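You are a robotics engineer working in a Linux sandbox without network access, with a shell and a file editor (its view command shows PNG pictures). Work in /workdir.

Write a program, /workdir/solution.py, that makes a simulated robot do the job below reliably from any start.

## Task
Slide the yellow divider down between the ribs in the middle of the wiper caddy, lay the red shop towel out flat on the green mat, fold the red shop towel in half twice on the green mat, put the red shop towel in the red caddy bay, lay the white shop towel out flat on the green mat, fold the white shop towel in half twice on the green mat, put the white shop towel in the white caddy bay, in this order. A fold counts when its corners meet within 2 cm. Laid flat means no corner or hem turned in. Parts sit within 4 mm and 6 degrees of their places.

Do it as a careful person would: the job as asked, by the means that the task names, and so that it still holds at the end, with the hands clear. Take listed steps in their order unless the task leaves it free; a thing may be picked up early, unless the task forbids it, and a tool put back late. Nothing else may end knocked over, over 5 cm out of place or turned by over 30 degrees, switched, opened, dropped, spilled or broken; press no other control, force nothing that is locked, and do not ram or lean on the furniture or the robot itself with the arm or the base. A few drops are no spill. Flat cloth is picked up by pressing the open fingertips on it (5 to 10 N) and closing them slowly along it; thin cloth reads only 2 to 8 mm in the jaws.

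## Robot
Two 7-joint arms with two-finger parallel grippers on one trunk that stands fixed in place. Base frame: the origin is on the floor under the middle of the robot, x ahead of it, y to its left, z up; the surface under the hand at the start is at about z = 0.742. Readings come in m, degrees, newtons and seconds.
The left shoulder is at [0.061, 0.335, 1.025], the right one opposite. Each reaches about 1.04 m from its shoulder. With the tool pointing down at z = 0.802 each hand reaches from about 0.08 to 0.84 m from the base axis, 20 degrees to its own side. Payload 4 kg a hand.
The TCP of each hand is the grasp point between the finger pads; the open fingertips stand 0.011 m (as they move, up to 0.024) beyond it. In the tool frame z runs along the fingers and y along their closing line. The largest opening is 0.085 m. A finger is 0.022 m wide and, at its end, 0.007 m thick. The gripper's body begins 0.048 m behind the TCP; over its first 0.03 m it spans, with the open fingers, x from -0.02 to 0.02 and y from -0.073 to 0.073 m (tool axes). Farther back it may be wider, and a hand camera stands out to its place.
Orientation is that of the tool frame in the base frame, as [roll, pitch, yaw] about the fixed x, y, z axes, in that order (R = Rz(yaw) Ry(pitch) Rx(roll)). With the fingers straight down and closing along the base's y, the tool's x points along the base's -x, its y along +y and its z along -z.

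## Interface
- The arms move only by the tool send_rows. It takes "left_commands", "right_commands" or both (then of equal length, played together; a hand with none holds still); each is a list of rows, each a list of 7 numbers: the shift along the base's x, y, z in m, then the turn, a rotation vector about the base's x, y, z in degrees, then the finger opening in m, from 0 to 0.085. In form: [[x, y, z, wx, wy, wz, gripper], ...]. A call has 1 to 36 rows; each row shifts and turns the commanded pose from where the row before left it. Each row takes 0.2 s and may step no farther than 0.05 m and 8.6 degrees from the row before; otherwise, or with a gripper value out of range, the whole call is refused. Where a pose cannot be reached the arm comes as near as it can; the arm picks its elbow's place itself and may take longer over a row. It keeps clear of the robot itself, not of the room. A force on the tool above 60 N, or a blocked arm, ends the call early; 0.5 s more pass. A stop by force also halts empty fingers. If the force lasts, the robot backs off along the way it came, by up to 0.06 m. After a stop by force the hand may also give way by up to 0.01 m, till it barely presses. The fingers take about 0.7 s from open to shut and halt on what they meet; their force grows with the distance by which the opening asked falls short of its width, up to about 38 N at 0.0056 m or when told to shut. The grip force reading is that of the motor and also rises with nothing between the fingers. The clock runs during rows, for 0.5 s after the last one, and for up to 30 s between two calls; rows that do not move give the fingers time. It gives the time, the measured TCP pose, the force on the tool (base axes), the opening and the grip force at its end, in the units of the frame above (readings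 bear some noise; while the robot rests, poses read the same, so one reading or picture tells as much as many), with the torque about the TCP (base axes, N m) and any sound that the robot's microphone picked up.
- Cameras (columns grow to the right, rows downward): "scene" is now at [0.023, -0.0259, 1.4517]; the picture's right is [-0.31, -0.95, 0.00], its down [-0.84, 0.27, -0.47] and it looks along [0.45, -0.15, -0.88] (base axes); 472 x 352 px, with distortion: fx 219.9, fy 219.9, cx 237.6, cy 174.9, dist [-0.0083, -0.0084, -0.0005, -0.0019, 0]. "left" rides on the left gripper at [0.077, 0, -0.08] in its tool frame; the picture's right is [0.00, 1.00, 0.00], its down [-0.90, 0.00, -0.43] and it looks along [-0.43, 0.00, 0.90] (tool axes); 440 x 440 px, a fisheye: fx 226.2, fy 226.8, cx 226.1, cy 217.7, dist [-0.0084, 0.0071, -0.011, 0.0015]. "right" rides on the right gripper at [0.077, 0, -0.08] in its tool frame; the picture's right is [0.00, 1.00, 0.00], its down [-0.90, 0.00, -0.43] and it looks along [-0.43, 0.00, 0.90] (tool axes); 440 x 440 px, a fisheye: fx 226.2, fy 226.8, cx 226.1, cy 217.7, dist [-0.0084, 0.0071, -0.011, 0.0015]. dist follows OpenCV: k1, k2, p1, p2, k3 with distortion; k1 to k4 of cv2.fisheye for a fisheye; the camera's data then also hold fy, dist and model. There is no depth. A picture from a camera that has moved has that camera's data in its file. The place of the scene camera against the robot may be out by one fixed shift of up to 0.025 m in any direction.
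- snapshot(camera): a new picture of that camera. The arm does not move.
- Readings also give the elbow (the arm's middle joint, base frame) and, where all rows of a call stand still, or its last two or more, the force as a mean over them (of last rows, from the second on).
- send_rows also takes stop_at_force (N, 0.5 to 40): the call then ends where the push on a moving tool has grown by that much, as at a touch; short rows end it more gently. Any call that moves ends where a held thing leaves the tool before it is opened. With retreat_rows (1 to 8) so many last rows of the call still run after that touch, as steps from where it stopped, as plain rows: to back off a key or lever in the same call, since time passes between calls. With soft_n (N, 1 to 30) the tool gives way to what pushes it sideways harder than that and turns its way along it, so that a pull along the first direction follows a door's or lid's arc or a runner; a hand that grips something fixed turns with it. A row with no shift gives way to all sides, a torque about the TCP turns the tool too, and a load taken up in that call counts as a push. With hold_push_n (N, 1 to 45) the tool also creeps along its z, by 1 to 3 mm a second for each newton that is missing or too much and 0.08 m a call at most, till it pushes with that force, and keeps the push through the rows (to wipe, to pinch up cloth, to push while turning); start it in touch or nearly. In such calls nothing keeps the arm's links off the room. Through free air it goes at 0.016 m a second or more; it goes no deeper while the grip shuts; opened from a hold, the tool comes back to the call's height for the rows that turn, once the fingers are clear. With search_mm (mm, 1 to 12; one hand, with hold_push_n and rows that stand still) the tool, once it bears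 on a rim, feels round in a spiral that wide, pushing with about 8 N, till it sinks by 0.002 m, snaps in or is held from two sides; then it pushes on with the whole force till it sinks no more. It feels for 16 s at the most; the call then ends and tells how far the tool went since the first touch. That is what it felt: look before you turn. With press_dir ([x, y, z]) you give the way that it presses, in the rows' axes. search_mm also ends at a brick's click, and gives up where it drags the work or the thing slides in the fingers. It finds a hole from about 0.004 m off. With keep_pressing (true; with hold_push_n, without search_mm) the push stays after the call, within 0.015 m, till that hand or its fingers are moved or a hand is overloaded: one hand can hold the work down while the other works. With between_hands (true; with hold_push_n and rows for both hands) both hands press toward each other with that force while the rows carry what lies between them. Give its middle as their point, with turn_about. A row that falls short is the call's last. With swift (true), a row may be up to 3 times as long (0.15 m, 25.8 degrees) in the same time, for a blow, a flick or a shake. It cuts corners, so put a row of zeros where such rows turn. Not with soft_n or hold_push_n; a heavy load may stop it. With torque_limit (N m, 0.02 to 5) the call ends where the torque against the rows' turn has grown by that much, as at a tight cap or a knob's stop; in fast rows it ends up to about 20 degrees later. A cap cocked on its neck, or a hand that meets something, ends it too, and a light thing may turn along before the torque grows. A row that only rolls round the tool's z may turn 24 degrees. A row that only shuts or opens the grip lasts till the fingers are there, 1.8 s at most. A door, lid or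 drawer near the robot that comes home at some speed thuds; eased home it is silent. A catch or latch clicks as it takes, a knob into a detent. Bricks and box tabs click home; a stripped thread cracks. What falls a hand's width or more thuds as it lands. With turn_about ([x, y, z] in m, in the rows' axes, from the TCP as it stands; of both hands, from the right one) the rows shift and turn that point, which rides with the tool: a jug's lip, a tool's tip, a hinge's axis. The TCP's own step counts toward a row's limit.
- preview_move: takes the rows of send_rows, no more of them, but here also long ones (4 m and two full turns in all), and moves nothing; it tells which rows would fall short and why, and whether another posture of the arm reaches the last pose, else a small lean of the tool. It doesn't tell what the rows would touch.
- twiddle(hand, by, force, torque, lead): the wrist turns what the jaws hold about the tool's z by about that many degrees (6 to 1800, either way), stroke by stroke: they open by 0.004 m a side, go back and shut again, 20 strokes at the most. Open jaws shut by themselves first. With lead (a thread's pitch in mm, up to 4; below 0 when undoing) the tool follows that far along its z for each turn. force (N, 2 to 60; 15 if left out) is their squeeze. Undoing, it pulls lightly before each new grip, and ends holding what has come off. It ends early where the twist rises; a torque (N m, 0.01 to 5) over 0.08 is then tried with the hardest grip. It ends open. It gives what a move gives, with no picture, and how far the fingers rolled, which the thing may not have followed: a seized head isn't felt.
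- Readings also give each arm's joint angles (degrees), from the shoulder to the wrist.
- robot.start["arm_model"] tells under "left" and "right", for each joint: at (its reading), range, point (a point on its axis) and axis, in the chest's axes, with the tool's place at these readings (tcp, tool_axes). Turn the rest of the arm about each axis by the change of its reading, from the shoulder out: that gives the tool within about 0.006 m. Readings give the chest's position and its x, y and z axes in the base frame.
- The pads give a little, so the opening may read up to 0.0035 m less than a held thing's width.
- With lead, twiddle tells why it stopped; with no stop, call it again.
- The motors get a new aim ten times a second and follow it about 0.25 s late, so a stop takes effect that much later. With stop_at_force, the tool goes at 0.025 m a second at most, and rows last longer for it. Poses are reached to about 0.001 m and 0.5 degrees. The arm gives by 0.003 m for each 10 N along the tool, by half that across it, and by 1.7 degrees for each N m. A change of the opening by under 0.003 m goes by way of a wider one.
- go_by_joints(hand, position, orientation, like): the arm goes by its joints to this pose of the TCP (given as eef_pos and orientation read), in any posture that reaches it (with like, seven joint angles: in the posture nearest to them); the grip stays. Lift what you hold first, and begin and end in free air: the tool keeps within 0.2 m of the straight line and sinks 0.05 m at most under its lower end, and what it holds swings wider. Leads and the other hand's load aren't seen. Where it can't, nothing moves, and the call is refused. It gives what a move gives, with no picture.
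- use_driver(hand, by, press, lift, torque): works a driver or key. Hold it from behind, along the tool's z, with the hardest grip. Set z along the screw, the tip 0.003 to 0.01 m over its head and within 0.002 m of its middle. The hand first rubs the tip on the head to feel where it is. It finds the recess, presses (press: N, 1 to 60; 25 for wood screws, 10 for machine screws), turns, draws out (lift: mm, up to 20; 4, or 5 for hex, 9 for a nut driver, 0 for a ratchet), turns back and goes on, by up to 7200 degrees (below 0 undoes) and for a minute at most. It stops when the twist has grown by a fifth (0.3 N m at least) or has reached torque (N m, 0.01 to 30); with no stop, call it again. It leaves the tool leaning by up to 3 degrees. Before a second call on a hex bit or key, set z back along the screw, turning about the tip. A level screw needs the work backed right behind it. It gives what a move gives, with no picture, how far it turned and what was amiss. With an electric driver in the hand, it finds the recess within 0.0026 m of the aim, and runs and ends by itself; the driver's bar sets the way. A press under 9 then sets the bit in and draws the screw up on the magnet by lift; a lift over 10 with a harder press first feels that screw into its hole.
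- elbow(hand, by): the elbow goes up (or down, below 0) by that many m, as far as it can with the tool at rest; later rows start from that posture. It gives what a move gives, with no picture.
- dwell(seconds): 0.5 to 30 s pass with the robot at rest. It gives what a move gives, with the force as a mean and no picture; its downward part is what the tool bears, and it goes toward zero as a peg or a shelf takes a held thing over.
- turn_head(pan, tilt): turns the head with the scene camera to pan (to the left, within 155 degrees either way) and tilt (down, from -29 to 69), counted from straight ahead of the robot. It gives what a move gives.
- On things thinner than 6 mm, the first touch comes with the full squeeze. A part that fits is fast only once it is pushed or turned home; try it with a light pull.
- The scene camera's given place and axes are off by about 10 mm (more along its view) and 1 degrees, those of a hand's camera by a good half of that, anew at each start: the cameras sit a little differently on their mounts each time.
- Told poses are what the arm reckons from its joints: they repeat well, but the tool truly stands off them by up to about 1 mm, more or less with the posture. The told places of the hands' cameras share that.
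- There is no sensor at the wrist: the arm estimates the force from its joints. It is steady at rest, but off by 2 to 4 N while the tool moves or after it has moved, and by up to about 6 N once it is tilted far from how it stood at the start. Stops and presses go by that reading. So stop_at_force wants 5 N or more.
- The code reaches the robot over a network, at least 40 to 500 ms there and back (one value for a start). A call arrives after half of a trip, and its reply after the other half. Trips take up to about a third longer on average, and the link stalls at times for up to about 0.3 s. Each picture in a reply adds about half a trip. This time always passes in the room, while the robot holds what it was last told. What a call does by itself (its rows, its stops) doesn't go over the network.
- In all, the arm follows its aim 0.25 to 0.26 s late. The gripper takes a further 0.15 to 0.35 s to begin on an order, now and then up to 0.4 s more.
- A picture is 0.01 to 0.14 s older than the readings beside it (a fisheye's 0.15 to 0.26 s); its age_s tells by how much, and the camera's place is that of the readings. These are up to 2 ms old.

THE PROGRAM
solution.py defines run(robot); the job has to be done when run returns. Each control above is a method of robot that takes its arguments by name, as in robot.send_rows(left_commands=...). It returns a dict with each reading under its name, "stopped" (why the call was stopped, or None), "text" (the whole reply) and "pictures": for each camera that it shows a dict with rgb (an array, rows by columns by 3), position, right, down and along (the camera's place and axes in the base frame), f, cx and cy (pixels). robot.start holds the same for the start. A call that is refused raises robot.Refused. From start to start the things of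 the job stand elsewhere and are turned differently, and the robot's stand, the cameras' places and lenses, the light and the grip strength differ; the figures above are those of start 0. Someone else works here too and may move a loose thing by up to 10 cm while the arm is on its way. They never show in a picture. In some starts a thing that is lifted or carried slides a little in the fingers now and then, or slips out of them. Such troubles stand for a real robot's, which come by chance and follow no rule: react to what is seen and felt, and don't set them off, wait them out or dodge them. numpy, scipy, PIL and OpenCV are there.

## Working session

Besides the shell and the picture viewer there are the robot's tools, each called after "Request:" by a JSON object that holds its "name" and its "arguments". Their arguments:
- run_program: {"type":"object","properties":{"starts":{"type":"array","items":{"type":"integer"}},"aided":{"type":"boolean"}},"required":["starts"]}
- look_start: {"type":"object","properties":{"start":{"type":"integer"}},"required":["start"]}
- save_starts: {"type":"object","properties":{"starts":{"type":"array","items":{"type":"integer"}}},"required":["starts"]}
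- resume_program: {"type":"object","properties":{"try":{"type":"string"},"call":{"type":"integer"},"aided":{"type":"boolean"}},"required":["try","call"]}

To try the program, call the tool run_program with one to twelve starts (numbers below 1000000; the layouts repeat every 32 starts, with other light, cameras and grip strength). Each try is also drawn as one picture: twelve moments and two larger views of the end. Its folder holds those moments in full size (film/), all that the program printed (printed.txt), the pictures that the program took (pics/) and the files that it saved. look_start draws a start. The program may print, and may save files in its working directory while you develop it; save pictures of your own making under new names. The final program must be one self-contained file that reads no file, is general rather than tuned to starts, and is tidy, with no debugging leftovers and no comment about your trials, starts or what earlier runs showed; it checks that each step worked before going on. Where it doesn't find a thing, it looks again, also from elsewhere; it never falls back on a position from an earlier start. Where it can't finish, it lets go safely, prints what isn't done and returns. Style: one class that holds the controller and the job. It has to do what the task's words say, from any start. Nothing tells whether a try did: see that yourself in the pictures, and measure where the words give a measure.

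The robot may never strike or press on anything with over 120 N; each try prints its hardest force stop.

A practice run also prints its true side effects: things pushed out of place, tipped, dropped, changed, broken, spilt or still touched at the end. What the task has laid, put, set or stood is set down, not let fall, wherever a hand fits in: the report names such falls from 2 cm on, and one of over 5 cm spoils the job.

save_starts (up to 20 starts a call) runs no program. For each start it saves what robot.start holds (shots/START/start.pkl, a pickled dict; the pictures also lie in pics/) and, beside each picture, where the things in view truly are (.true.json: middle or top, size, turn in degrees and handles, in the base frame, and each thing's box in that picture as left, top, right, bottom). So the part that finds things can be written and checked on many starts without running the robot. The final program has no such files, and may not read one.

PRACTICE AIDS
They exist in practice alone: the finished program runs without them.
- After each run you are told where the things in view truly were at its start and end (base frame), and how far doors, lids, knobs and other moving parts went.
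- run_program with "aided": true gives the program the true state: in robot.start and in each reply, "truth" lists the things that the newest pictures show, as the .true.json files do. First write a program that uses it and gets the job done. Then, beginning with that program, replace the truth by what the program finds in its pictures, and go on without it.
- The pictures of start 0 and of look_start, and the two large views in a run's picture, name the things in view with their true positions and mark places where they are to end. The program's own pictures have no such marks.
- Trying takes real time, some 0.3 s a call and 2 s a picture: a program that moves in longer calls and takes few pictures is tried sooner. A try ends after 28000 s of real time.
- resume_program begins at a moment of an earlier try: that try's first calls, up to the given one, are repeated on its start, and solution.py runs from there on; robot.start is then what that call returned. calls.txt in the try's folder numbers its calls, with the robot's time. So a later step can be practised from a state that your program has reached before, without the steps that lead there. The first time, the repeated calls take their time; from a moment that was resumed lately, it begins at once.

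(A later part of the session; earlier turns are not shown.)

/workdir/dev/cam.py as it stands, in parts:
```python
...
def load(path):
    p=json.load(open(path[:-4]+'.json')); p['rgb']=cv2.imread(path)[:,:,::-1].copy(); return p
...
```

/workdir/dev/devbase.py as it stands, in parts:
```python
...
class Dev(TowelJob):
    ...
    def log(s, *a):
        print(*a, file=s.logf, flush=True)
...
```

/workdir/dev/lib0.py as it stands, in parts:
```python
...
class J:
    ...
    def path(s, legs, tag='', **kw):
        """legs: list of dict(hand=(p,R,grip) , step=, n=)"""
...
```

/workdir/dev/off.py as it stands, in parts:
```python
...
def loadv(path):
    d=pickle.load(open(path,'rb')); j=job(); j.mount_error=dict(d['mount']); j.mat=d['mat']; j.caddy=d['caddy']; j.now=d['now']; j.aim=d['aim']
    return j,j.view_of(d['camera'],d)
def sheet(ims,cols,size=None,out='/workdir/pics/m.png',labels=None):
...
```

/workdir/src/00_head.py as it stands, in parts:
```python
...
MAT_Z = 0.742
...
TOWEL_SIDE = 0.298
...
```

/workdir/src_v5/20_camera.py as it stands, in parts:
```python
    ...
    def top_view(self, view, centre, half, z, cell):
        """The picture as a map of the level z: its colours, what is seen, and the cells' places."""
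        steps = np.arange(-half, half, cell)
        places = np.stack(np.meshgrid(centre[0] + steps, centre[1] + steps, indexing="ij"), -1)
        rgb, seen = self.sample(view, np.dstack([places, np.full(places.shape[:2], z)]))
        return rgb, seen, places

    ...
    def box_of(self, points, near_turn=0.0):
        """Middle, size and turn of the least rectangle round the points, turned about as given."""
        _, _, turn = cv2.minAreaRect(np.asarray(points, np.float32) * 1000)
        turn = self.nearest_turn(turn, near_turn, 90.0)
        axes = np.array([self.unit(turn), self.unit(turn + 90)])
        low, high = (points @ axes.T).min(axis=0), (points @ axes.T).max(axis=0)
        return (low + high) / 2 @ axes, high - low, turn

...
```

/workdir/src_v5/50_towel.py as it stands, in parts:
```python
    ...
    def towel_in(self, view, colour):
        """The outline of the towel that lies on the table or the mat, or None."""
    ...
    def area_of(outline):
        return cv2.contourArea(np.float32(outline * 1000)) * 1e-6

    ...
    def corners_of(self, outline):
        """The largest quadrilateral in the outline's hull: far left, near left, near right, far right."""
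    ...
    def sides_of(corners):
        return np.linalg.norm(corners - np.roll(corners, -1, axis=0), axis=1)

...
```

```bash
cd /workdir && cat src/40_divider.py src/41_divider.py
```

```text
    # ------------------------------------------------------------------ seeing caddy and divider

    def caddy_in(self, view):
        """The caddy's middle and the bearing of its red bay, from the bays' labels, or None."""
        cell = 0.004
        rgb, seen, places = self.top_view(view, self.mat, 0.72, CADDY_FLOOR_Z, cell)
        pale = self.mask_of(rgb, "white") & seen
        bare = (self.mask_of(rgb, "table") | self.mask_of(rgb, "green")) & seen
        for patch in self.patches(self.mask_of(rgb, "red") & seen, 0.3 * LABEL_SIZE.prod() / cell ** 2):
            rim = (cv2.dilate(patch.astype(np.uint8), np.ones((7, 7))) > 0) & ~patch & seen
            middle, _, turn = self.box_of(places[patch])
            scores = {}
            for way in turn + 90.0 * np.arange(4):
                other = np.r_[middle - 1.8 * BAY_OFFSET * self.unit(way), way]
                area = self.outside_box(places, other, (0.16, 0.08)) < 0
                scores[way] = np.mean((pale & (rgb[..., 1] > 140))[area]) - 5 * np.mean(bare[area])
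            way = max(scores, key=scores.get)
            if pale[rim].mean() > 0.5 and scores[way] > 0.15:
                along = places[patch] @ self.unit(way)
                back = middle @ self.unit(way) - along.min() + BAY_OFFSET - LABEL_SIZE[0] / 2
                return np.r_[middle - back * self.unit(way), way]
        return None

    def fit_caddy(self, view, caddy):
        """Refines the caddy's pose on the edges of its labels, seen from above."""
        def off_label(points, guess):
            return np.min([self.outside_box(points, guess[:3] + np.r_[bay * self.unit(guess[2]), 0.0],
                                            LABEL_SIZE + guess[3]) for bay in (-BAY_OFFSET, BAY_OFFSET)], axis=0)

        guess = np.r_[caddy, 0.0]
        pixels, _ = self.border(view, self.coloured(view, "red"), every=2)
        for span in (0.03, 0.004, 0.002):
            points = self.on_level(view, pixels, CADDY_FLOOR_Z)
            points = points[np.abs(off_label(points, guess)) < span]
            if len(points) < 40:
                raise RuntimeError("the caddy's labels were not seen well")
            guess = least_squares(lambda x: 1000 * np.r_[off_label(points, x), 3.0 * x[3]], guess,
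                                  loss="soft_l1", f_scale=0.3, x_scale="jac").x
            pixels = self.label_edges(view, guess[:3])
        return guess[:3]

    def label_edges(self, view, caddy):
        spots, ways = [], []
        for bay, side in itertools.product((-BAY_OFFSET, BAY_OFFSET), range(4)):
            outward, along = self.unit(caddy[2] + 90 * side), self.unit(caddy[2] + 90 * side + 90)
            if side % 2 or outward @ self.unit(caddy[2]) * bay < 0:
                middle = caddy[:2] + bay * self.unit(caddy[2]) + outward * LABEL_SIZE[side % 2] / 2
                for offset in np.linspace(-0.075, 0.075, 15 if side % 2 else 50):
                    spots.append([*(middle + offset * along), CADDY_FLOOR_Z])
                    ways.append([*(0.001 * outward), 0.0])
        pixels = self.project(view, spots)
        pixels, beyond = self.sharpen(view, pixels, self.project(view, np.add(spots, ways)) - pixels)
        return pixels[~self.mask_of(beyond, "yellow")]

    @staticmethod
    def off_divider(plate, position, directions):
        """The angles by which sight lines pass outside the divider. A plate is its middle and its
        rotation, whose axes run along its length, its thickness and its height."""
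        sights = plate[0] + plate[1].apply(DIVIDER_CORNERS) - position
        normals = np.cross(sights[:, None], sights[None])[~np.eye(8, dtype=bool)]
        normals /= np.linalg.norm(normals, axis=1, keepdims=True) + 1e-15
        return (directions @ normals[(normals @ sights.T < 1e-9).all(axis=1)].T).max(axis=-1)

    def fit_divider(self, view, plate, slack):
        """Fits the plate to the yellow outline; `slack` tells how freely it shifts and turns along
        its axes. Gives the plate and the share by which it covers the yellow of the picture."""
        def moved(x):
            return plate[0] + plate[1].apply(x[:3] * slack[:3]), \
                plate[1] * Rotation.from_rotvec(x[3:6] * slack[3:], degrees=True)

        rows, columns = np.indices(view["free"].shape)
        position, grid = self.rays(view, np.dstack([columns, rows]))
        region = self.off_divider(plate, position, grid) < 0.2
        yellow = self.coloured(view, "yellow") & region
        pixels, beyond = self.border(view, yellow)
        _, directions = self.rays(view, pixels[beyond.max(axis=1) > 75])
        if len(directions) < 40:
            return plate, 0.0
        x = least_squares(lambda x: np.r_[view["f"] * self.off_divider(moved(x), position, directions) - x[6], x],
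                          np.zeros(7), loss="soft_l1", f_scale=0.4).x
        lit = (view["image"] * (130.0 / view["table"])).max(axis=-1) > 75
        model = (view["f"] * self.off_divider(moved(x), position, grid) < 1.0) & view["free"] & (lit | yellow)
        return moved(x), (model & yellow).sum() / (model | yellow).sum()

    def divider_in(self, view):
        """The divider's plate, standing or lying, or None."""
        cell = 0.003
        rgb, seen, places = self.top_view(view, self.mat, 0.66, SEATED_Z, cell)
        best = (None, 0.7)
        for patch in self.patches(self.mask_of(rgb, "yellow") & seen, 20)[:2]:
            middle, size, turn = self.box_of(places[patch])
            turn += 90.0 * (size[1] > size[0])
            for lying, end in itertools.product((False, True), (0.0, -0.5, 0.5)):
                at = np.r_[middle + end * (DIVIDER_SIZE[0] - size.max()) * self.unit(turn), SEATED_Z]
                if lying:
                    at = np.r_[self.on_level(view, self.project(view, at), MAT_Z + 0.003), MAT_Z + 0.003]
                plate = at, Rotation.from_euler("xz", [90.0 * lying, turn], degrees=True)
                best = max(best, self.fit_divider(view, plate, LYING if lying else STANDING), key=lambda fit: fit[1])
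        return best[0]

    # ------------------------------------------------------------------ fitting the divider

    def locate_caddy(self):
        rough = self.search(self.caddy_in, "caddy", self.survey[::-1]) if self.caddy is None else self.caddy
        self.caddy = self.fit_caddy(*self.look_down_on(rough, 0.24, self.caddy_in, "caddy"))

    def locate_divider(self):
        rough = self.search(self.divider_in, "divider", self.survey[::-1])
        return self.look_down_on(rough[0], 0.25, self.divider_in, "divider")[1]

    def holding(self, middle, yaw, tilt, offset, gap=0.0):
        """The pose that holds a standing divider, leaning along it and off its middle by so much."""
        height = middle[2] + DIVIDER_SIZE[2] / 2 - 0.009 + 0.00022 * tilt
        return np.r_[middle[:2] + offset * self.unit(yaw), height, yaw, tilt * self.unit(yaw), gap]

    def choose_hold(self, plate):
        """The hand, yaw, tilt and offset that reach both the divider and its slot. Where it is out
        of reach head on, the jaws come at it a little askew and its loose rest turns along."""
        slot = np.r_[self.caddy[:2], SEATED_Z]
        choices = []
        for hand, way, tilt, offset, askew in itertools.product(
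                HANDS, (90, 230), (0, 15, 30, 40, 47, 54), (0.0, 0.02, 0.035, 0.05), range(-24, 25, 3)):
            yaw = self.nearest_turn(self.bearing(plate[1].as_matrix()[:, 0]), way * SIDE[hand], 180) + askew
            final = self.nearest_turn(self.caddy[2] + 90, yaw, 180)
            beyond = max(self.overreach(hand, self.holding(plate[0], yaw, tilt, offset)),
                         self.overreach(hand, self.holding(slot, final, tilt, offset)))
            cost = 4000 * max(beyond - 0.006, 0.0) + 300 * beyond + abs(askew) + 0.1 * tilt + 100 * offset
            cost += 2 * (hand == "left") + 3 * (abs(yaw) > 180) + 100 * (abs(final) > 285)
            choices.append((cost, hand, yaw, tilt, offset))
        return min(choices)[1:]

    def grip(self, hand, pose):
        """Shuts the jaws on the divider with their full force."""
        for _ in range(3):
            self.attempt({hand: self.altered(pose, gap=0.0), "rows": 3})
            if 0.003 < self.gap(hand) < 0.0075 and self.now[hand + "_grasp_force"] > 15:
                return
            self.attempt({hand: self.altered(pose, gap=0.016), "rows": 2})
        raise RuntimeError("the jaws did not close on the divider")

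    def pick_divider(self, plate):
        """Takes the standing divider and lifts it; gives the hand and the tilt and offset of its hold."""
        for _ in range(4):
            hand, yaw, tilt, offset = self.choose_hold(plate)
            pose = self.holding(plate[0], yaw, tilt, offset, gap=0.045)
            over = self.altered(pose, by=np.r_[-0.012 * self.unit(self.bearing(pose[:2])), 0.045])
            self.fly(settle=2, **{hand: over, OTHER[hand]: self.parking(OTHER[hand])})
            seen, share = self.fit_divider(self.shoot(hand), plate, STANDING)
            if share > 0.7 and np.linalg.norm(seen[0] - plate[0]) < 0.008:
                break
            plate = self.locate_divider()
        else:
            raise RuntimeError("the divider was not where it had been seen")
        pose = self.holding(seen[0], yaw, tilt, offset, gap=0.045)
        self.move({hand: self.altered(pose, by=[0.0, 0.0, 0.03]), "step": 0.015})
        self.move({hand: pose, "step": 0.005}, stop_at_force=15)
        self.move({hand: self.altered(pose, gap=0.014), "rows": 2, "ramp": True})
        self.grip(hand, pose)
        self.move({hand: self.altered(self.aim[hand], by=[0.0, 0.0, 0.056]), "step": 0.012})
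        return hand, tilt, offset

    def held_plate(self, hand, view, tilt, offset):
        """The divider as the camera of the holding hand sees it, and how far along it has slid."""
        pose = self.measured(hand)
        middle = pose[:3] - self.holding(np.zeros(3), pose[3], tilt, offset)[:3]
        turn = Rotation.from_euler("z", pose[3], degrees=True)
        fits = [self.fit_divider(view, (middle + turn.apply([slid, 0.0, 0.0]), turn), HELD)
                for slid in (0.0, 0.012, 0.03)]
        plate, share = max(fits, key=lambda fit: fit[1])
        if share < 0.5 or self.gap(hand) < 0.003:
            raise RuntimeError("the divider is not in the hand")
        return plate, (plate[0] - middle) @ turn.apply([1.0, 0.0, 0.0])

    def level_divider(self, hand, tilt, offset):
        """Stands the divider on the mat between the loosened jaws and takes a new, square hold."""
        middle = np.r_[self.on_mat(0.0, 0.05 * SIDE[hand]), MAT_Z + DIVIDER_SIZE[2] / 2]
        pose = self.holding(middle, self.aim[hand][3], tilt, offset)
        high = max(self.aim[hand][2], pose[2] + 0.075)
        self.move({hand: self.altered(self.aim[hand], z=high), "step": 0.02},
                  {hand: self.altered(pose, z=high), "step": 0.03})
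        self.attempt({hand: self.altered(pose, by=[0.0, 0.0, -0.012]), "step": 0.005}, stop_at_force=10)
        self.attempt({hand: self.altered(self.aim[hand], gap=0.012), "rows": 4})
        self.attempt({hand: self.altered(pose, gap=0.012), "step": 0.005})
        self.grip(hand, pose)
        self.move({hand: self.altered(self.aim[hand], by=[0.0, 0.0, 0.054]), "step": 0.02})

    def line_up(self, hand, tilt, offset, slid, nudge):
        """Hovers with the divider over its slot, corrected by sight. False if it slid in the jaws."""
        yaw = self.nearest_turn(self.caddy[2] + 90, self.aim[hand][3], 180)
        middle = np.r_[self.caddy[:2] - slid * self.unit(yaw), SEATED_Z + 0.048]
        pose = self.holding(middle, yaw, tilt, offset)
        self.move({hand: self.altered(pose, by=[0.0, 0.0, 0.008]), "step": 0.03})
        for _ in range(4):
            self.move({hand: pose, "step": 0.01}, {"rows": 2})
            view = self.shoot(hand)
            plate, now_slid = self.held_plate(hand, view, tilt, offset)
            if abs(now_slid - slid) > 0.0015:
                return False
            rough = self.caddy_in(view)
            if rough is not None and self.label_share(view, self.caddy) < 0.9:
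                self.caddy = rough
            self.caddy = self.fit_caddy(view, self.caddy)
            shift = self.caddy[:2] + nudge * self.unit(self.caddy[2]) - plate[0][:2]
            turn = self.nearest_turn(self.caddy[2] + 90 - self.bearing(plate[1].as_matrix()[:, 0]), 0.0, 180)
            middle[:2] += shift
            yaw += turn
            pose = self.holding(middle, yaw, tilt, offset)
            if np.linalg.norm(shift) < 0.0025 and abs(turn) < 1.0:
                self.move({hand: pose})
                return True
        raise RuntimeError("the divider could not be lined up with its slot")

    def label_share(self, view, caddy):
        """The share of the red label's place that looks red."""
        rgb, seen, places = self.top_view(view, caddy, 0.25, CADDY_FLOOR_Z, 0.004)
        label = np.r_[caddy[:2] + BAY_OFFSET * self.unit(caddy[2]), caddy[2]]
        area = (self.outside_box(places, label, LABEL_SIZE) < 0) & seen
        red = np.any(self.patches(self.mask_of(rgb, "red") & seen) or [~area], axis=0)
        return red[area].sum() / max(area.sum(), 1)

    def slide_in(self, hand, tilt, offset, slid):
        """Lowers the divider between the ribs; backs out again if it catches on them."""
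        hover = self.aim[hand].copy()
        if self.attempt({hand: self.altered(hover, by=[0.0, 0.0, -0.02]), "step": 0.002}, stop_at_force=8):
            if abs(self.held_plate(hand, self.shoot(hand), tilt, offset)[1] - slid) < 0.0015:
                self.attempt({hand: self.altered(hover, by=[0.0, 0.0, -0.052]), "step": 0.004}, stop_at_force=12)
                if self.aim[hand][2] < hover[2] - 0.045:
                    return True
        self.move({hand: self.altered(self.aim[hand], z=hover[2] + 0.008), "step": 0.008})
        return False

    def divider_is_seated(self):
        view = self.look("right", self.looking_at("right", self.caddy[:2] - [0.07, 0.0], 0.28))
        self.caddy = self.fit_caddy(view, self.caddy)
        home = np.r_[self.caddy[:2], SEATED_Z], Rotation.from_euler("z", self.caddy[2] + 90, degrees=True)
        plate, share = self.fit_divider(view, home, SEATED)
        shift = np.abs(home[1].inv().apply(plate[0] - home[0]))
        turn = np.degrees((home[1].inv() * plate[1]).magnitude())
        return share > 0.7 and shift.max() < 0.005 and turn < 3.0

    def insert_divider(self):
        self.locate_caddy()
        hand, tilt, offset = self.pick_divider(self.locate_divider())
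        slid = self.held_plate(hand, self.shoot(hand), tilt, offset)[1]
        square = abs(slid) < 0.003
        for nudge in (0.0, 0.0, 0.0007, -0.0007, 0.0014, -0.0014, 0.0):
            if not square:
                self.level_divider(hand, tilt, offset)
                slid = self.held_plate(hand, self.shoot(hand), tilt, offset)[1]
            square = self.line_up(hand, tilt, offset, slid, nudge)
            if square and self.slide_in(hand, tilt, offset, slid):
                break
        else:
            raise RuntimeError("the divider did not go between the ribs")
        self.attempt({hand: self.altered(self.aim[hand], gap=0.04), "rows": 3})
        if not self.divider_is_seated():
            raise RuntimeError("the divider does not sit in its place")
```

```bash
cd /workdir && for f in mk.sh last.sh dev/devbase.py dev/which.py dev/phase.py dev/ph2.py dev/b1.py dev/p1.py dev/state.py dev/mock.py dev/off.py dev/zz.py dev/args.py; do echo "=== $f"; cat $f; done; ls runs | tail -30; nproc
```

```text
=== mk.sh
#!/bin/bash
# mk.sh experiment-files...
cd /workdir; cat src/[0-8]*.py dev/devbase.py dev/which.py "$@" > solution.py; python3 -m py_compile solution.py; date
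=== last.sh
#!/bin/bash
cd /workdir; date; d=$(ls runs | tail -n 1); echo $d; cut -c1-330 runs/$d/log.txt | grep 'STATE\|PHASE\|!!\|Error\|line '; python3 hv.py $d ${1:-state,look} ${2:-6}; cp pics/m.png pics/$d.png
=== dev/devbase.py


import time, traceback, pickle
np.set_printoptions(precision=4, suppress=True, linewidth=220)


class Spy:
    """Counts and logs the robot's calls."""
    def __init__(s, robot, log):
        s._r = robot; s._log = log; s.n = 0; s.start = robot.start; s.Refused = robot.Refused; s.truth = {}; s.t = 0
        s.see(robot.start)
    def see(s, r):
        for t in r.get('truth', []) or []:
            s.truth[t['name']] = t
    def __getattr__(s, name):
        f = getattr(s._r, name)
        def call(**kw):
            r = f(**kw); s.n += 1; s.see(r); s.t = r.get('t', s.t)
            if name != 'snapshot' and 't' in r:
                import inspect
                who = [x.function for x in inspect.stack(0)[1:7] if x.function not in ('attempt', 'move', 'call')][:2]
                out = f"[{s.n}] t={r['t']} {'<'.join(who)}"
                for h in HANDS:
                    if h + '_commands' in kw or kw.get('hand') == h:
                        out += f" | {h[0]}{len(kw.get(h + '_commands', []))} {r[h+'_eef_pos']} F={r[h+'_wrist_force']} gap={r[h+'_finger_gap']*1000:.1f} g={r[h+'_grasp_force']} j7={r[h+'_joint angles'][6]:.0f}"
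                extra = [l for l in r['text'].split('\n') if not l.startswith(('t:', 'left_', 'right_', 'chest', 'head', 'left joints allow', 'right joints allow', 'stops so far'))]
                s._log(out, *(['!!'] + extra if extra else []))
            return r
        return call


class Dev(TowelJob):
    def __init__(s, robot):
        s.logf = open('log.txt', 'w')
        spy = Spy(robot, s.log)
        if 'left_eef_pos' not in robot.start:
            spy.start = spy.dwell(seconds=0.5)
        super().__init__(spy)
        s.shots = 0
    def log(s, *a):
        print(*a, file=s.logf, flush=True)
    def resume(s):
        for h in HANDS:
            g = 0.0 if s.now[h + '_grasp_force'] > 6 else min(OPEN, s.gap(h))
            s.aim[h] = s.measured(h, SIDE[h] * (145 - s.now[h + '_joint angles'][6]), g)
    def shoot(s, camera):
        v = super().shoot(camera)
        s.keep(v)
        return v
    def keep(s, v):
        import inspect
        who = inspect.stack(0)[2].function
        if who in ('_phase', 'state'): who += '_' + inspect.stack(0)[2].frame.f_locals['tag'].replace(' ', '')
        if who == 'look' and inspect.stack(0)[4].function == 'close_look': who += '_' + inspect.stack(0)[4].frame.f_locals['tag']
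        if who == 'look' and inspect.stack(0)[3].function == 'stow': who += '_stowed'
        d = {k: x for k, x in v.items() if k not in ('image', 'free')}
        d.update(truth=dict(s.robot.truth), mount=dict(s.mount_error), mat=s.mat, caddy=s.caddy, gaps={h: s.gap(h) for h in HANDS}, aim={h: s.aim[h].copy() for h in HANDS}, now={k: x for k, x in s.now.items() if k not in ('pictures', 'truth', 'text')}, who=who)
        pickle.dump(d, open(f'v{s.robot.n:04d}_{v["camera"]}_{who}.pkl', 'wb'))
        s.log(f'[{s.robot.n}] shoot', v['camera'], who)
    def locate_towel(s, colour, place=None):
        o = super().locate_towel(colour, place); s.tw(colour, 'seen'); return o
    def T(s, name):
        return s.robot.truth.get(name)
    def tw(s, name, tag=''):
        t = s.T(name + ' shop towel')
        if t:
            s.log('   TRUTH', tag, name, t['own_corners'], 'open', t['lies_open'], 'top', t['top_z'])
            return np.array(t['own_corners'])


def trace(*names):
    for name in names:
        def make(name):
            base = getattr(TowelJob, name)
            def wrapped(s, *a, **k):
                r = base(s, *a, **k)
                def short(x):
                    if isinstance(x, Rotation): return str(np.round(x.as_euler('xyz', degrees=True), 2))
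                    if isinstance(x, (tuple, list)): return '(' + ', '.join(short(y) for y in x) + ')'
                    if isinstance(x, dict): return '{..}'
                    if isinstance(x, np.ndarray) and x.size > 24: return f'<{x.shape}>'
                    if isinstance(x, float): return f'{x:.4f}'
                    return str(x).replace('\n', '')
                s.log(f'   >> {name}{short(a)} = {short(r)}')
                return r
            return wrapped
        setattr(Dev, name, make(name))
=== dev/which.py
STARTS = {0: [0.4483, 0.1056, 1.0644], 1: [0.4152, 0.1977, 1.0816], 2: [0.4117, 0.2041, 1.0783], 3: [0.4648, 0.2818, 1.075], 4: [0.4865, 0.2421, 1.0557], 5: [0.5036, 0.203, 0.9941], 6: [0.4649, 0.2811, 1.0601], 7: [0.4351, 0.15, 1.0672], 8: [0.5326, 0.1048, 1.007], 9: [0.505, 0.2755, 1.0309], 10: [0.507, 0.1956, 1.0284], 11: [0.4424, 0.1254, 1.0382], 12: [0.4249, 0.1749, 1.0634], 13: [0.4826, 0.2495, 1.0455], 14: [0.5162, 0.3409, 0.9929], 15: [0.5327, 0.1052, 1.0098], 16: [0.4899, 0.2349, 1.0527], 17: [0.422, 0.1827, 1.0804], 18: [0.5272, 0.1305, 0.9813], 19: [0.4273, 0.169, 1.0799], 20: [0.4764, 0.2627, 1.0024], 21: [0.5089, 0.1896, 0.9987], 22: [0.4901, 0.2345, 1.0525], 23: [0.3744, 0.0352, 1.012], 24: [0.5093, 0.1885, 1.0417], 25: [0.5026, 0.2041, 1.0075], 26: [0.4301, 0.1629, 1.0677], 27: [0.4487, 0.1005, 1.0349], 28: [0.5146, 0.1744, 1.0076], 29: [0.4425, 0.1242, 1.0508], 30: [0.4855, 0.2443, 1.05], 31: [0.469, 0.2756, 1.0458]}
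def which(robot):
    p = np.array(robot.start['left_eef_pos'])
    return min(STARTS, key=lambda k: np.linalg.norm(p - STARTS[k]))
=== dev/phase.py

def corners_log(j, colour, tag):
    t = j.T(colour + ' shop towel'); c = np.array(t['own_corners']) * 1000
    d = sorted(np.linalg.norm(a - b) for a, b in itertools.combinations(c, 2))
    j.log('   PHASE', tag, colour, 'd', np.round(d), 'rel', ' '.join(str((p - np.r_[c[:, :2].mean(axis=0), 742]).round().astype(int)) for p in c), 'top', t['top_z'], 'open', t['lies_open'])
    return d
def geo(j, colour, tag):
    t = j.T(colour + ' shop towel'); a = 1000 * np.array(t['own_corners'])
    j.log('   GEO', tag, 'sides', np.linalg.norm(a - np.roll(a, -1, 0), axis=1).round(), 'diag', np.round([np.linalg.norm(a[0] - a[2]), np.linalg.norm(a[1] - a[3])]), 'mid', a.mean(axis=0).round(), 'z', (a[:, 2] - 742).round(), 'top', t['top_z'], 'open', t['lies_open'])
PHASES = 'right'
def _phase(j, tag):
    if PHASES == 'scene': j.robot.snapshot(camera='scene')
    elif PHASES: j.shoot(PHASES)
    if PHASES: corners_log(j, j.colour, tag)
Dev.phase = _phase
=== dev/ph2.py

def spread_of(j):
    a = np.array(j.T(j.colour + ' shop towel')['own_corners'])
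    return sorted(1000 * np.linalg.norm(p - q) for p, q in itertools.combinations(a, 2))
def _phase(j, tag, shoot=True):
    if shoot: j.shoot('right')
    t = j.T(j.colour + ' shop towel'); a = np.array(t['own_corners'])
    still, way = j.frame
    if tag == 'F1':
        u = (a[:, :2] - still) @ j.unit(way); left = u > u.mean()
        j.order = sorted(range(4), key=lambda i: (not left[i], a[i, 2] * (1 if left[i] else -1)))
    a = a[j.order]
    if tag in ('lifted', 'hung', 'half', 'in', 'stowed'): still, way = a[0, :2], 90.0
    u, v = 1000 * (a[:, :2] - still) @ j.unit(way), 1000 * (a[:, :2] - still) @ j.unit(way - 90)
    d = spread_of(j)
    j.log('   PHASE', tag, 'max %.0f' % (d[1] if tag == 'F1' else d[-1]), 'head', u.round(), 'out', v.round(), 'z', (1000 * a[:, 2] - 742).round(), 'top', t['top_z'], 'open', t['lies_open'], 'gap %.1f %.1f' % (1000 * j.gap('left'), 1000 * j.gap('right')))
Dev.phase = _phase
=== dev/b1.py


import random
G = globals()
def vary(j, **choices):
    picked = {k: random.choice(v) for k, v in choices.items()}
    G.update(picked); j.log('   VAR', picked)
def wrap(name, **choices):
    base = getattr(TowelJob, name)
    def f(s, *a, **k):
        if choices: vary(s, **choices)
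        s.log('   DO', name, *[x for x in a if isinstance(x, int)])
        if s.robot.t > LIMIT and name in ('hang_and_lay', 'drag', 'shake_out'): raise TimeoutError
        return base(s, *a, **k)
    setattr(Dev, name, f)
def spread_of(j):
    a = np.array(j.T(j.colour + ' shop towel')['own_corners'])
    return sorted(1000 * np.linalg.norm(p - q) for p, q in itertools.combinations(a, 2))
def _phase(j, tag, shoot=True):
    if shoot: j.shoot('right')
    t = j.T(j.colour + ' shop towel'); a = np.array(t['own_corners'])
    still, way = j.frame
    if tag == 'F1':
        u = (a[:, :2] - still) @ j.unit(way); left = u > u.mean()
        j.order = sorted(range(4), key=lambda i: (not left[i], a[i, 2] * (1 if left[i] else -1)))
    a = a[j.order]
    if tag in ('lined', 'in', 'stowed'): still, way = a[0, :2], 90.0
    u, v = 1000 * (a[:, :2] - still) @ j.unit(way), 1000 * (a[:, :2] - still) @ j.unit(way - 90)
    d = spread_of(j)
    j.log('   PHASE', tag, 'max %.0f' % (d[1] if tag == 'F1' else d[-1]), 'head', u.round(), 'out', v.round(), 'z', (1000 * a[:, 2] - 742).round(), 'top', t['top_z'], 'open', t['lies_open'], 'gap %.1f' % (1000 * j.gap('right')))
Dev.phase = _phase
Dev.unevenness = lambda s, o: s.log('   unevenness =', TowelJob.unevenness(s, o)) or TowelJob.unevenness(s, o) / EASY
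def run(robot):
    j = Dev(robot)
    k = which(robot)
    colours = ['red', 'white'][::1 if k % 2 == 0 or DIVIDER else -1]
    try:
        j.find_mat()
        for h in HANDS: j.unwind(h)
        for h in HANDS: j.calibrate(h)
        if DIVIDER:
            try: j.insert_divider()
            except RuntimeError as e: j.log('   TROUBLE', e); j.give_up_cloth()
        else: j.locate_caddy()
        for colour in colours:
            j.colour = colour
            place, way = None, 1
            while True:
                o = j.spread(colour, place, way); geo(j, colour, 'flat')
                place, way = j.towel_place(), 1
                try:
                    o = j.fold_once(colour, o)
                    c = j.corners_of(o); j.frame = c[0], j.bearing(c[0] - c[3]); j.phase('F1', False)
                    if spread_of(j)[1] > 25: continue
                    o = j.fold_again(colour, o)
                    if spread_of(j)[-1] > 35: continue
                    j.stow(colour, o)
                    break
                except RuntimeError as e:
                    j.log('   TROUBLE', e); j.give_up_cloth()
        j.log('DONE')
    except Exception:
        j.log(traceback.format_exc())
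    j.fly(**{h: j.parking(h) for h in HANDS})
=== dev/p1.py
LIMIT, EASY, DIVIDER = 560, 1.15, False
for n in ('hang_and_lay', 'drag', 'shake_out', 'pull_apart', 'fold_once', 'stow'): wrap(n)
wrap('fold_again', END_BEYOND=[0.006, -0.007], END_LEAN=[2.0, 5.0], END_TILT=[20.0, 35.0], END_APEX=[0.08, 0.11])
=== dev/state.py


STATES = []
STATES.append((2, [0.5673, -0.0988, 1.0392, 0.4507, 0.5497, 1.0135], [0.58312, -0.04028, 0.15707], [0.62111, -0.37607, 0.18594], [0.00574, 0.00064, 0.00237, 0.00024, 0.00272, -0.0008], [0.00211, 0.00282, 0.00653, 0.00998, -0.00151, 0.00939]))
def resumed(robot):
    j = Dev(robot); j.resume()
    here = np.array(list(j.now['right_eef_pos']) + list(j.now['left_eef_pos']))
    k, _, mat, caddy, l, r = min(STATES, key=lambda s: np.linalg.norm(here - s[1]))
    j.mat, j.caddy, j.mount_error = np.array(mat), np.array(caddy), {'left': np.array(l), 'right': np.array(r)}
    return j, k
=== dev/mock.py
"""Smoke test: python3 dev/mock.py view.pkl  (plays solution.py against a robot that follows its rows and always shows that picture)"""
import sys, pickle, os, copy, numpy as np
from scipy.spatial.transform import Rotation as R
v = pickle.load(open(sys.argv[1], 'rb'))
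class Mock:
    class Refused(Exception): pass
    def __init__(s):
        s.now = copy.deepcopy(v['now']); s.now.update(text='', stopped=None, truth=list(v['truth'].values())); s.start = s.reply()
    def reply(s, **k): return dict(copy.deepcopy(s.now), **k)
    def send_rows(s, **k):
        for h in ('left', 'right'):
            rows = k.get(h + '_commands', [])
            assert len(rows) <= 36
            for r in rows:
                assert np.linalg.norm(r[:3]) <= 0.05 and np.linalg.norm(r[3:6]) <= 8.6 and 0 <= r[6] <= 0.085, r
                s.now[h + '_eef_pos'] = list(np.add(s.now[h + '_eef_pos'], r[:3]))
                s.now[h + '_orientation'] = list((R.from_rotvec(r[3:6], degrees=True) * R.from_euler('xyz', s.now[h + '_orientation'], degrees=True)).as_euler('xyz', degrees=True))
                s.now[h + '_finger_gap'] = max(r[6], 0.003); s.now[h + '_grasp_force'] = 30.0 if r[6] < 0.004 else 0.0
        s.now['t'] += 0.5 + 0.2 * max(len(k.get(h + '_commands', [])) for h in ('left', 'right'))
        return s.reply()
    def snapshot(s, camera): return s.reply(pictures={camera: {k: v[k] for k in ('rgb', 'position', 'right', 'down', 'along', 'f', 'fy', 'cx', 'cy', 'dist', 'model')}})
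    def dwell(s, **k): return s.reply()
    def go_by_joints(s, hand, position, orientation, like):
        s.now[hand + '_eef_pos'], s.now[hand + '_orientation'] = position, orientation
        return s.reply()
ns = {}; src = open('/workdir/solution.py').read(); os.makedirs('/tmp/mock', exist_ok=True); os.chdir('/tmp/mock')
exec(compile(src, 'solution.py', 'exec'), ns)
m = Mock(); ns['run'](m); print('mock time', round(m.now['t'] - v['now']['t']))
if os.path.exists('log.txt'): os.system("grep -A12 Traceback log.txt | cut -c1-160; grep -c PHASE log.txt; rm -f *")
=== dev/off.py
"""Offline access to the job class."""
import glob, pickle, sys, numpy as np, cv2
np.set_printoptions(precision=4, suppress=True, linewidth=200)
ns={}
exec(compile(''.join(open(f).read() for f in sorted(glob.glob('/workdir/src/[0-8]*.py'))),'src','exec'),ns)
globals().update({k:v for k,v in ns.items() if not k.startswith('__')})
class R: pass
def job(start=0):
    r=R(); r.start=pickle.load(open(f'/workdir/shots/{start}/start.pkl','rb')); return TowelJob(r)
def loadv(path):
    d=pickle.load(open(path,'rb')); j=job(); j.mount_error=dict(d['mount']); j.mat=d['mat']; j.caddy=d['caddy']; j.now=d['now']; j.aim=d['aim']
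    return j,j.view_of(d['camera'],d)
def sheet(ims,cols,size=None,out='/workdir/pics/m.png',labels=None):
    ims=[np.clip(i,0,255).astype(np.uint8) for i in ims]
    if size: ims=[cv2.resize(i,(size,int(size*i.shape[0]/i.shape[1])),interpolation=cv2.INTER_AREA if i.shape[1]>size else cv2.INTER_CUBIC) for i in ims]
    h=max(i.shape[0] for i in ims); w=max(i.shape[1] for i in ims)
    W=np.zeros((h*((len(ims)+cols-1)//cols),w*cols,3),np.uint8)
    for k,i in enumerate(ims):
        i=np.ascontiguousarray(i)
        if labels: cv2.putText(i,str(labels[k]),(2,12),0,0.42,(255,255,0),1,cv2.LINE_AA)
        W[h*(k//cols):h*(k//cols)+i.shape[0],w*(k%cols):w*(k%cols)+i.shape[1]]=i
    cv2.imwrite(out,W[:,:,::-1])
=== dev/zz.py
import sys; sys.path.insert(0,'/workdir/dev')
from off import *
d,pat=sys.argv[1],sys.argv[2]; half=int(sys.argv[3]) if len(sys.argv)>3 else 45
ims=[];lab=[]
for f in sorted(glob.glob(f'/workdir/runs/{d}/v*.pkl')):
    if not any(p in f for p in pat.split(',')): continue
    j,v=loadv(f)[:2]
    t=min((t for n,t in v['truth'].items() if 'towel' in n), key=lambda t:np.linalg.norm(np.mean(t['own_corners'],axis=0)[:2]-v['position'][:2]))
    c=np.array(t['own_corners']); px=j.project(v,c)
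    m=np.round(px.mean(axis=0)).astype(int); im=np.asarray(v['rgb']).astype(np.float32)
    im=np.pad(im,((half,half),(half,half),(0,0)))[m[1]:m[1]+2*half,m[0]:m[0]+2*half]
    k=480/(2*half); im=np.clip(cv2.resize(im,(480,480),interpolation=cv2.INTER_CUBIC)*1.35,0,255).astype(np.uint8)
    for p in px: cv2.circle(im,tuple(np.round((p-m+half+0.5)*k).astype(int).tolist()),3,(255,255,0),1)
    ims.append(im); lab.append(f.split('/v')[-1][:4])
sheet(ims,min(4,len(ims)),labels=lab)
=== dev/args.py
ARGS = dict(); HOLD = 0.0
047_start18
047_start2
047_start21
047_start23
047_start3
047_start6
047_start8
047_start9
048_start2
049_start2
050_start2
051_start2
052_start2
053_start2
054_start2
055_start2
056_start2
057_start2
058_start2
059_start2
060_start2
061_start2
062_start2
063_start2
064_start2
065_start2
066_start2
067_start2
068_start2
069_start2
2
```

```bash
cd /workdir && for r in 059 060 062 063 064 069; do echo == $r; grep PHASE runs/${r}_start2/log.txt | cut -c1-150; grep -n "^ARGS" runs/${r}_start2/solution.py; done; python3 - <<'E'
import json,glob
for k in range(32):
    f=glob.glob(f'/workdir/shots/{k}/pics/*scene*.true.json')
    d=json.load(open(f[0]))
    d=d if isinstance(d,list) else d.get('things',d)
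    if k==0:
        for t in d: print({a:b for a,b in t.items() if a!='box'})
    m=[t for t in d if 'mat' in t['name']][0]
    r=[t for t in d if 'rest' in t['name']]
    g=lambda t:t.get('middle',t.get('top'))
    if r: print(k,[round(a-b,3) for a,b in zip(g(r[0]),g(m))], round(g(m)[0],3), round(g(m)[1],3), r[0].get('turn'),end=' | ')
E
```

```text
== 059
   PHASE F2 max 17 head [-14. -13.  -9.  -2.] out [-10.  -7.  -6.  -1.] z [ 1.  2. 17.  8.] top 0.765 open 0.27 gap 85.1 85.1
   PHASE crimped max 6 head [-21. -22. -21. -23.] out [-14. -11.  -8.  -8.] z [0. 1. 2. 1.] top 0.764 open 0.26 gap 85.1 10.8
   PHASE eased max 18 head [-15. -16.  -2. -13.] out [-11.  -8.   1.  -4.] z [0. 1. 0. 1.] top 0.764 open 0.27 gap 85.1 40.3
   PHASE up max 16 head [-15. -16.  -4. -10.] out [-10.  -6.  -2.  -2.] z [ 1.  1. 10.  2.] top 0.764 open 0.27 gap 85.1 40.0
   PHASE F2 max 16 head [-15. -16.  -4. -10.] out [-10.  -6.  -2.  -2.] z [ 1.  1. 10.  2.] top 0.764 open 0.27 gap 85.1 85.1
1508:ARGS = dict(); HOLD = 0.0
== 060
   PHASE F2 max 17 head [-14. -13.  -9.  -2.] out [-10.  -7.  -6.  -1.] z [ 1.  2. 17.  8.] top 0.765 open 0.27 gap 85.1 85.1
   PHASE taken max 7 head [-32. -33. -26. -28.] out [-26. -24. -24. -24.] z [0. 1. 1. 1.] top 0.769 open 0.25 gap 85.1 2.0
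1504:ARGS = dict(); HOLD = 0.0
== 062
   PHASE F2 max 14 head [-10.  -8.  -0.  -1.] out [-8. -3.  0. -3.] z [1. 1. 6. 1.] top 0.765 open 0.27 gap 85.1 85.1
   PHASE taken max 36 head [-7. -3. -9. -2.] out [ -8.  -5. -16. -34.] z [ 1.  1. 22. 23.] top 0.775 open 0.25 gap 85.1 6.5
   PHASE grip [0.0308 0.0297] [0.1626 0.1593] 0.25388625264167786
   PHASE lifted max 60 head [ 0.  4. -2.  4.] out [  0.   2. -14. -26.] z [ 1.  1. 51. 54.] top 0.8 open 0.25 gap 85.1 2.3
   PHASE hung max 222 head [  0. -11. -24. -33.] out [  0. -18. -23. -33.] z [  3.   6. 220. 220.] top 0.968 open 0.13 gap 85.1 2.3
   PHASE half max 106 head [  0. -23.   5.  -5.] out [  0. -32. -51. -61.] z [ 17.  16. 103. 104.] top 0.852 open 0.18 gap 85.1 2.3
   PHASE in max 89 head [  0. -28.  51.  41.] out [  0. -30. -64. -74.] z [ 8.  2. 24. 25.] top 0.805 open 0.24 gap 85.1 2.3
   PHASE stowed max 107 head [  0. -29.  71.  65.] out [  0. -29. -67. -76.] z [ 8.  2. 12.  8.] top 0.802 open 0.26 gap 85.1 84.8
1545:ARGS = dict(); HOLD = 0.0
== 063
   PHASE F2 max 14 head [-10.  -8.  -0.  -1.] out [-8. -3. -0. -3.] z [1. 1. 6. 1.] top 0.765 open 0.27 gap 85.1 85.1
   PHASE taken max 13 head [-5. -2.  4.  4.] out [-12.  -7.  -4.  -5.] z [1. 1. 7. 2.] top 0.767 open 0.23 gap 85.1 2.9
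   PHASE grip [0.0474 0.01  ] [0.1592 0.1628] -89.82419480383396
   PHASE lifted max 8 head [ 0. -1.  4.  5.] out [0. 2. 4. 4.] z [1. 1. 7. 2.] top 0.801 open 0.22 gap 85.1 2.9
   PHASE hung max 28 head [ 0. -1. 10.  1.] out [  0. -16.   5.   0.] z [28. 34. 49. 31.] top 0.921 open 0.08 gap 85.1 2.9
   PHASE half max 25 head [0. 2. 2. 7.] out [  0. -17.  -6.  -6.] z [22. 23. 45. 22.] top 0.841 open 0.21 gap 85.1 2.9
   PHASE in max 18 head [ 0. -0. -6.  8.] out [  0. -18.  -6.  -6.] z [ 3.  3. 13.  6.] top 0.774 open 0.24 gap 85.1 2.9
   PHASE stowed max 18 head [ 0. -0. -6.  8.] out [  0. -18.  -5.  -5.] z [ 3.  3. 12.  7.] top 0.769 open 0.26 gap 85.1 85.1
1544:ARGS = dict(); HOLD = 0.0
== 064
   PHASE F2 max 17 head [-14. -13.  -9.  -2.] out [-10.  -7.  -6.  -1.] z [ 1.  2. 17.  8.] top 0.765 open 0.27 gap 85.1 85.1
   PHASE taken max 20 head [-12. -12. -15. -13.] out [-13. -13. -15. -13.] z [ 0.  1. 20. 19.] top 0.769 open 0.25 gap 85.1 2.0
   PHASE lifted max 56 head [  0.  -9. -14. -11.] out [  0.  -7. -11. -10.] z [ 1. 35. 54. 53.] top 0.799 open 0.25 gap 85.1 2.0
   PHASE hung max 280 head [  0. -11. -20. -18.] out [  0. -69. -78. -77.] z [  8. 262. 276. 277.] top 1.019 open 0.12 gap 85.1 2.0
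   PHASE half max 142 head [ 0. 14. -6. -4.] out [  0. -39. -42. -40.] z [  3.   3. 138. 138.] top 0.88 open 0.19 gap 85.1 2.0
   PHASE in max 85 head [ 0.  9. 46. 48.] out [  0. -47.  23.  25.] z [ 3.  3. 28. 27.] top 0.808 open 0.23 gap 85.1 2.0
   PHASE stowed max 88 head [ 0.  9. 48. 48.] out [  0. -48.  22.  30.] z [ 3.  3. 22. 17.] top 0.805 open 0.24 gap 85.1 85.1
1543:ARGS = dict(); HOLD = 0.0
== 069
   PHASE F1 max 4 head [   5.    4. -294. -293.] out [-3.  1. -0.  1.] z [1. 1. 1. 1.] top 0.758 open 0.51 gap 84.8 84.8
   PHASE pinched max 260 head [ -13.  -16. -273. -269.] out [-11. -13.   3.   5.] z [1. 2. 1. 1.] top 0.763 open 0.42 gap 2.0 2.0
   PHASE up max 241 head [ -28.  -30. -269. -266.] out [ -7.  -8. -10.  -8.] z [1. 2. 1. 1.] top 0.804 open 0.39 gap 2.0 2.0
   PHASE hanging max 32 head [25. 32.  7.  2.] out [-21. -25. -11. -18.] z [27. 34. 20. 28.] top 0.921 open 0.12 gap 2.0 2.0
   PHASE brushed max 24 head [-24. -24. -23. -46.] out [-20. -23. -11. -18.] z [1. 1. 1. 1.] top 0.885 open 0.11 gap 2.0 2.0
   PHASE laid max 16 head [-56. -58. -54. -67.] out [-10. -10.  -9. -18.] z [2. 6. 1. 1.] top 0.773 open 0.23 gap 2.0 2.0
   PHASE F2 max 16 head [-56. -56. -55. -67.] out [ -9.  -9. -10. -19.] z [2. 7. 1. 1.] top 0.77 open 0.24 gap 85.1 84.8
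1493:ARGS = dict(); HOLD = 0.0
{'name': 'yellow divider', 'centre': [0.709, -0.208, 0.774], 'size': [0.194, 0.006, 0.06], 'yaw': -84.0, 'tilt': 0, 'foot_top_z': [0.744, 0.804]}
{'name': 'red shop towel', 'centre': [0.43, 0.181, 0.754], 'corners': [[0.352, 0.239, 0.746], [0.383, 0.097, 0.749], [0.532, 0.128, 0.741], [0.481, 0.27, 0.741]], 'top_z': 0.783, 'own_corners': [[0.352, 0.239, 0.746], [0.381, 0.156, 0.766], [0.532, 0.128, 0.741], [0.481, 0.27, 0.741]], 'lies_open': 0.28}
{'name': 'green mat', 'top': [0.483, -0.14, 0.742], 'size': [0.396, 0.36], 'yaw': -90.0}
{'name': 'red caddy bay', 'top': [0.62, -0.475, 0.744], 'size': [0.192, 0.188], 'yaw': -90.0}
{'name': 'white shop towel', 'centre': [0.657, 0.178, 0.751], 'corners': [[0.567, 0.087, 0.741], [0.718, 0.078, 0.741], [0.767, 0.245, 0.741], [0.593, 0.271, 0.753]], 'top_z': 0.773, 'own_corners': [[0.567, 0.087, 0.741], [0.718, 0.078, 0.741], [0.767, 0.245, 0.741], [0.629, 0.257, 0.759]], 'lies_open': 0.33}
{'name': 'white caddy bay', 'top': [0.42, -0.475, 0.744], 'size': [0.192, 0.188], 'yaw': -90.0}
{'name': 'wiper caddy', 'centre': [0.52, -0.475, 0.762], 'size': [0.204, 0.4, 0.045], 'yaw': -90.0, 'tilt': 0, 'foot_top_z': [0.74, 0.785]}
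{'name': 'divider rest', 'centre': [0.709, -0.208, 0.751], 'size': [0.15, 0.04, 0.022], 'yaw': -84.0, 'tilt': 0, 'foot_top_z': [0.74, 0.762]}Traceback (most recent call last):
  File "<stdin>", line 11, in <module>
TypeError: 'NoneType' object is not iterable
```

```bash
cd /workdir && cat > dev/tab.py <<'E'
"""tab.py RUNPREFIX TAG : outline features of the view before each PHASE TAG line"""
import sys,re; sys.path.insert(0,'/workdir/dev')
from off import *
pre,tag=sys.argv[1],sys.argv[2]
ims=[];lab=[]
for d in sorted(glob.glob(f'/workdir/runs/{pre}_*')):
    last=None
    for l in open(d+'/log.txt'):
        m=re.match(r'\[(\d+)\] shoot',l)
        if m: last=int(m[1])
        if 'PHASE '+tag in l:
            f=glob.glob(f'{d}/v{last:04d}_*')[0]; j,v=loadv(f)
            best=None
            for colour in ('red','white'):
                o=j.towel_in(v,colour)
                if o is not None and (best is None or np.linalg.norm(o.mean(0)-v['position'][:2])<np.linalg.norm(best[1].mean(0)-v['position'][:2])): best=colour,o
            if best is None: print(d,last,'none'); continue
            colour,o=best; c=j.corners_of(o); mid,size,turn=j.box_of(o,0)
            print(d.split('_')[-1],last,colour[0],'box',(1000*size).round(),'turn %.0f'%turn,'sides',(1000*j.sides_of(c)).round(),'fill %.3f'%(j.area_of(o)/size.prod()),'area %.3f'%(j.area_of(o)/TOWEL_SIDE**2),'|',l.strip()[6:110])
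            half=float(sys.argv[3]) if len(sys.argv)>3 else 0.17
            rgb,seen,pl=j.top_view(v,mid,half,MAT_Z+0.002,half/130)
            rgb=np.ascontiguousarray(rgb[::-1,::-1])
            for p in v['truth'][colour+' shop towel']['own_corners']:
                q=(half-(np.array(p[:2])-mid))/(half/130); cv2.circle(rgb,(int(q[1]),int(q[0])),2,(255,255,0),-1)
            ims.append(rgb); lab.append(d.split('start')[-1]+':'+str(last)+' '+l.split()[3])
sheet(ims,6,labels=lab)
E
python3 dev/tab.py 047 F1
```

```text
start0 68 r box [155. 307.] turn 12 sides [144. 296. 145. 294.] fill 0.917 area 0.492 | F1 max 6 head [   5.   -1. -297. -293.] out [ 1.  0. -1.  2.] z [1. 2. 4. 1.] top 0.757 open 0.51 gap 85
start1 59 w box [153. 308.] turn -11 sides [146. 300. 149. 293.] fill 0.933 area 0.496 | F1 max 8 head [  -8.   -0. -294. -298.] out [-2.  1.  1. -4.] z [3. 5. 6. 1.] top 0.758 open 0.51 gap 85
start1 146 r box [152. 312.] turn 11 sides [144. 282. 137. 296.] fill 0.901 area 0.482 | F1 max 10 head [   4.   -5. -297. -299.] out [4. 3. 3. 2.] z [1. 6. 1. 1.] top 0.76 open 0.51 gap 85.1
start14 69 r box [157. 313.] turn 11 sides [141. 282. 143. 285.] fill 0.900 area 0.499 | F1 max 29 head [  12.    5. -290. -290.] out [-19.   3. -26.   3.] z [1. 3. 1. 1.] top 0.767 open 0.53 g
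start14 109 r box [152. 308.] turn 13 sides [146. 295. 136. 289.] fill 0.920 area 0.484 | F1 max 16 head [   8.    3. -292. -294.] out [ -1.   2. -15.   1.] z [1. 2. 1. 1.] top 0.761 open 0.51 g
start15 56 w box [156. 306.] turn -3 sides [146. 298. 144. 294.] fill 0.916 area 0.494 | F1 max 6 head [  -3.    0. -299. -294.] out [-3.  2. -1. -3.] z [1. 2. 3. 1.] top 0.758 open 0.51 gap 85
start15 181 w box [153. 311.] turn -2 sides [145. 270. 141. 297.] fill 0.904 area 0.484 | F1 max 12 head [   6.   -1. -300. -297.] out [ 2. -8. -1. -4.] z [1. 3. 2. 1.] top 0.765 open 0.5 gap 85
start18 76 r box [151. 307.] turn 12 sides [136. 289. 135. 291.] fill 0.896 area 0.466 | F1 max 34 head [   2.    4. -295. -294.] out [ -2.  -0. -32.   2.] z [1. 6. 1. 1.] top 0.769 open 0.5 ga
start2 55 r box [153. 307.] turn 20 sides [144. 294. 135. 293.] fill 0.919 area 0.487 | F1 max 9 head [   6.    1. -288. -297.] out [-1.  1.  2.  0.] z [1. 5. 1. 1.] top 0.757 open 0.52 gap 85
start2 167 r box [145. 312.] turn 18 sides [144. 277. 137. 301.] fill 0.929 area 0.473 | F1 max 29 head [   5.   -4. -299. -275.] out [  2. -12.  -3.  -1.] z [ 1.  2. 17.  0.] top 0.76 open 0.5
start2 238 r box [153. 317.] turn 20 sides [131. 296. 146. 299.] fill 0.895 area 0.488 | F1 max 14 head [   3.  -11. -302. -297.] out [ 3.  8. -1. -2.] z [1. 3. 3. 1.] top 0.757 open 0.51 gap 8
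start21 106 w box [156. 314.] turn 1 sides [150. 299. 148. 299.] fill 0.910 area 0.501 | F1 max 7 head [  -6.   -0. -301. -308.] out [-3. -0. -2.  0.] z [1. 4. 3. 2.] top 0.758 open 0.52 gap 85
start21 197 r box [154. 317.] turn 18 sides [135. 280. 135. 292.] fill 0.890 area 0.489 | F1 max 10 head [   8.    1. -291. -297.] out [-3.  2. -9. -0.] z [1. 3. 1. 1.] top 0.76 open 0.52 gap 84
start23 55 w box [154. 306.] turn -11 sides [147. 301. 146. 293.] fill 0.920 area 0.487 | F1 max 9 head [  -4.    2. -291. -296.] out [-2.  0.  1. -5.] z [1. 2. 6. 2.] top 0.758 open 0.51 gap 85
start23 168 r box [154. 306.] turn 11 sides [147. 296. 146. 292.] fill 0.908 area 0.483 | F1 max 5 head [   7.    5. -294. -293.] out [ 2. -2.  2.  2.] z [1. 3. 2. 1.] top 0.757 open 0.51 gap 85
start3 79 w box [154. 310.] turn 1 sides [146. 299. 146. 295.] fill 0.914 area 0.492 | F1 max 15 head [   4.    0. -287. -301.] out [1. 2. 0. 3.] z [1. 1. 5. 1.] top 0.757 open 0.51 gap 85.3
start3 201 w box [153. 311.] turn -0 sides [142. 297. 140. 289.] fill 0.909 area 0.488 | F1 max 15 head [   6.    1. -296. -288.] out [-13.   1.  -1.  -6.] z [2. 6. 4. 1.] top 0.758 open 0.51 g
start6 69 r box [154. 315.] turn 19 sides [134. 293. 144. 289.] fill 0.902 area 0.492 | F1 max 14 head [  15.    2. -291. -287.] out [-3.  2.  0.  3.] z [1. 4. 5. 1.] top 0.758 open 0.52 gap 8
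start8 75 r box [153. 313.] turn 19 sides [136. 296. 145. 291.] fill 0.907 area 0.490 | F1 max 9 head [   6.   -0. -296. -295.] out [-5.  1. -1.  1.] z [1. 4. 2. 1.] top 0.758 open 0.52 gap 85
start8 197 r box [155. 307.] turn 20 sides [147. 296. 145. 294.] fill 0.909 area 0.487 | F1 max 7 head [   2.    2. -295. -297.] out [ 3. -4.  2.  2.] z [1. 2. 2. 1.] top 0.757 open 0.52 gap 85
start9 83 w box [155. 310.] turn -3 sides [148. 298. 144. 299.] fill 0.917 area 0.497 | F1 max 6 head [   2.    4. -297. -298.] out [2. 1. 1. 5.] z [1. 1. 6. 2.] top 0.758 open 0.52 gap 85.2
```

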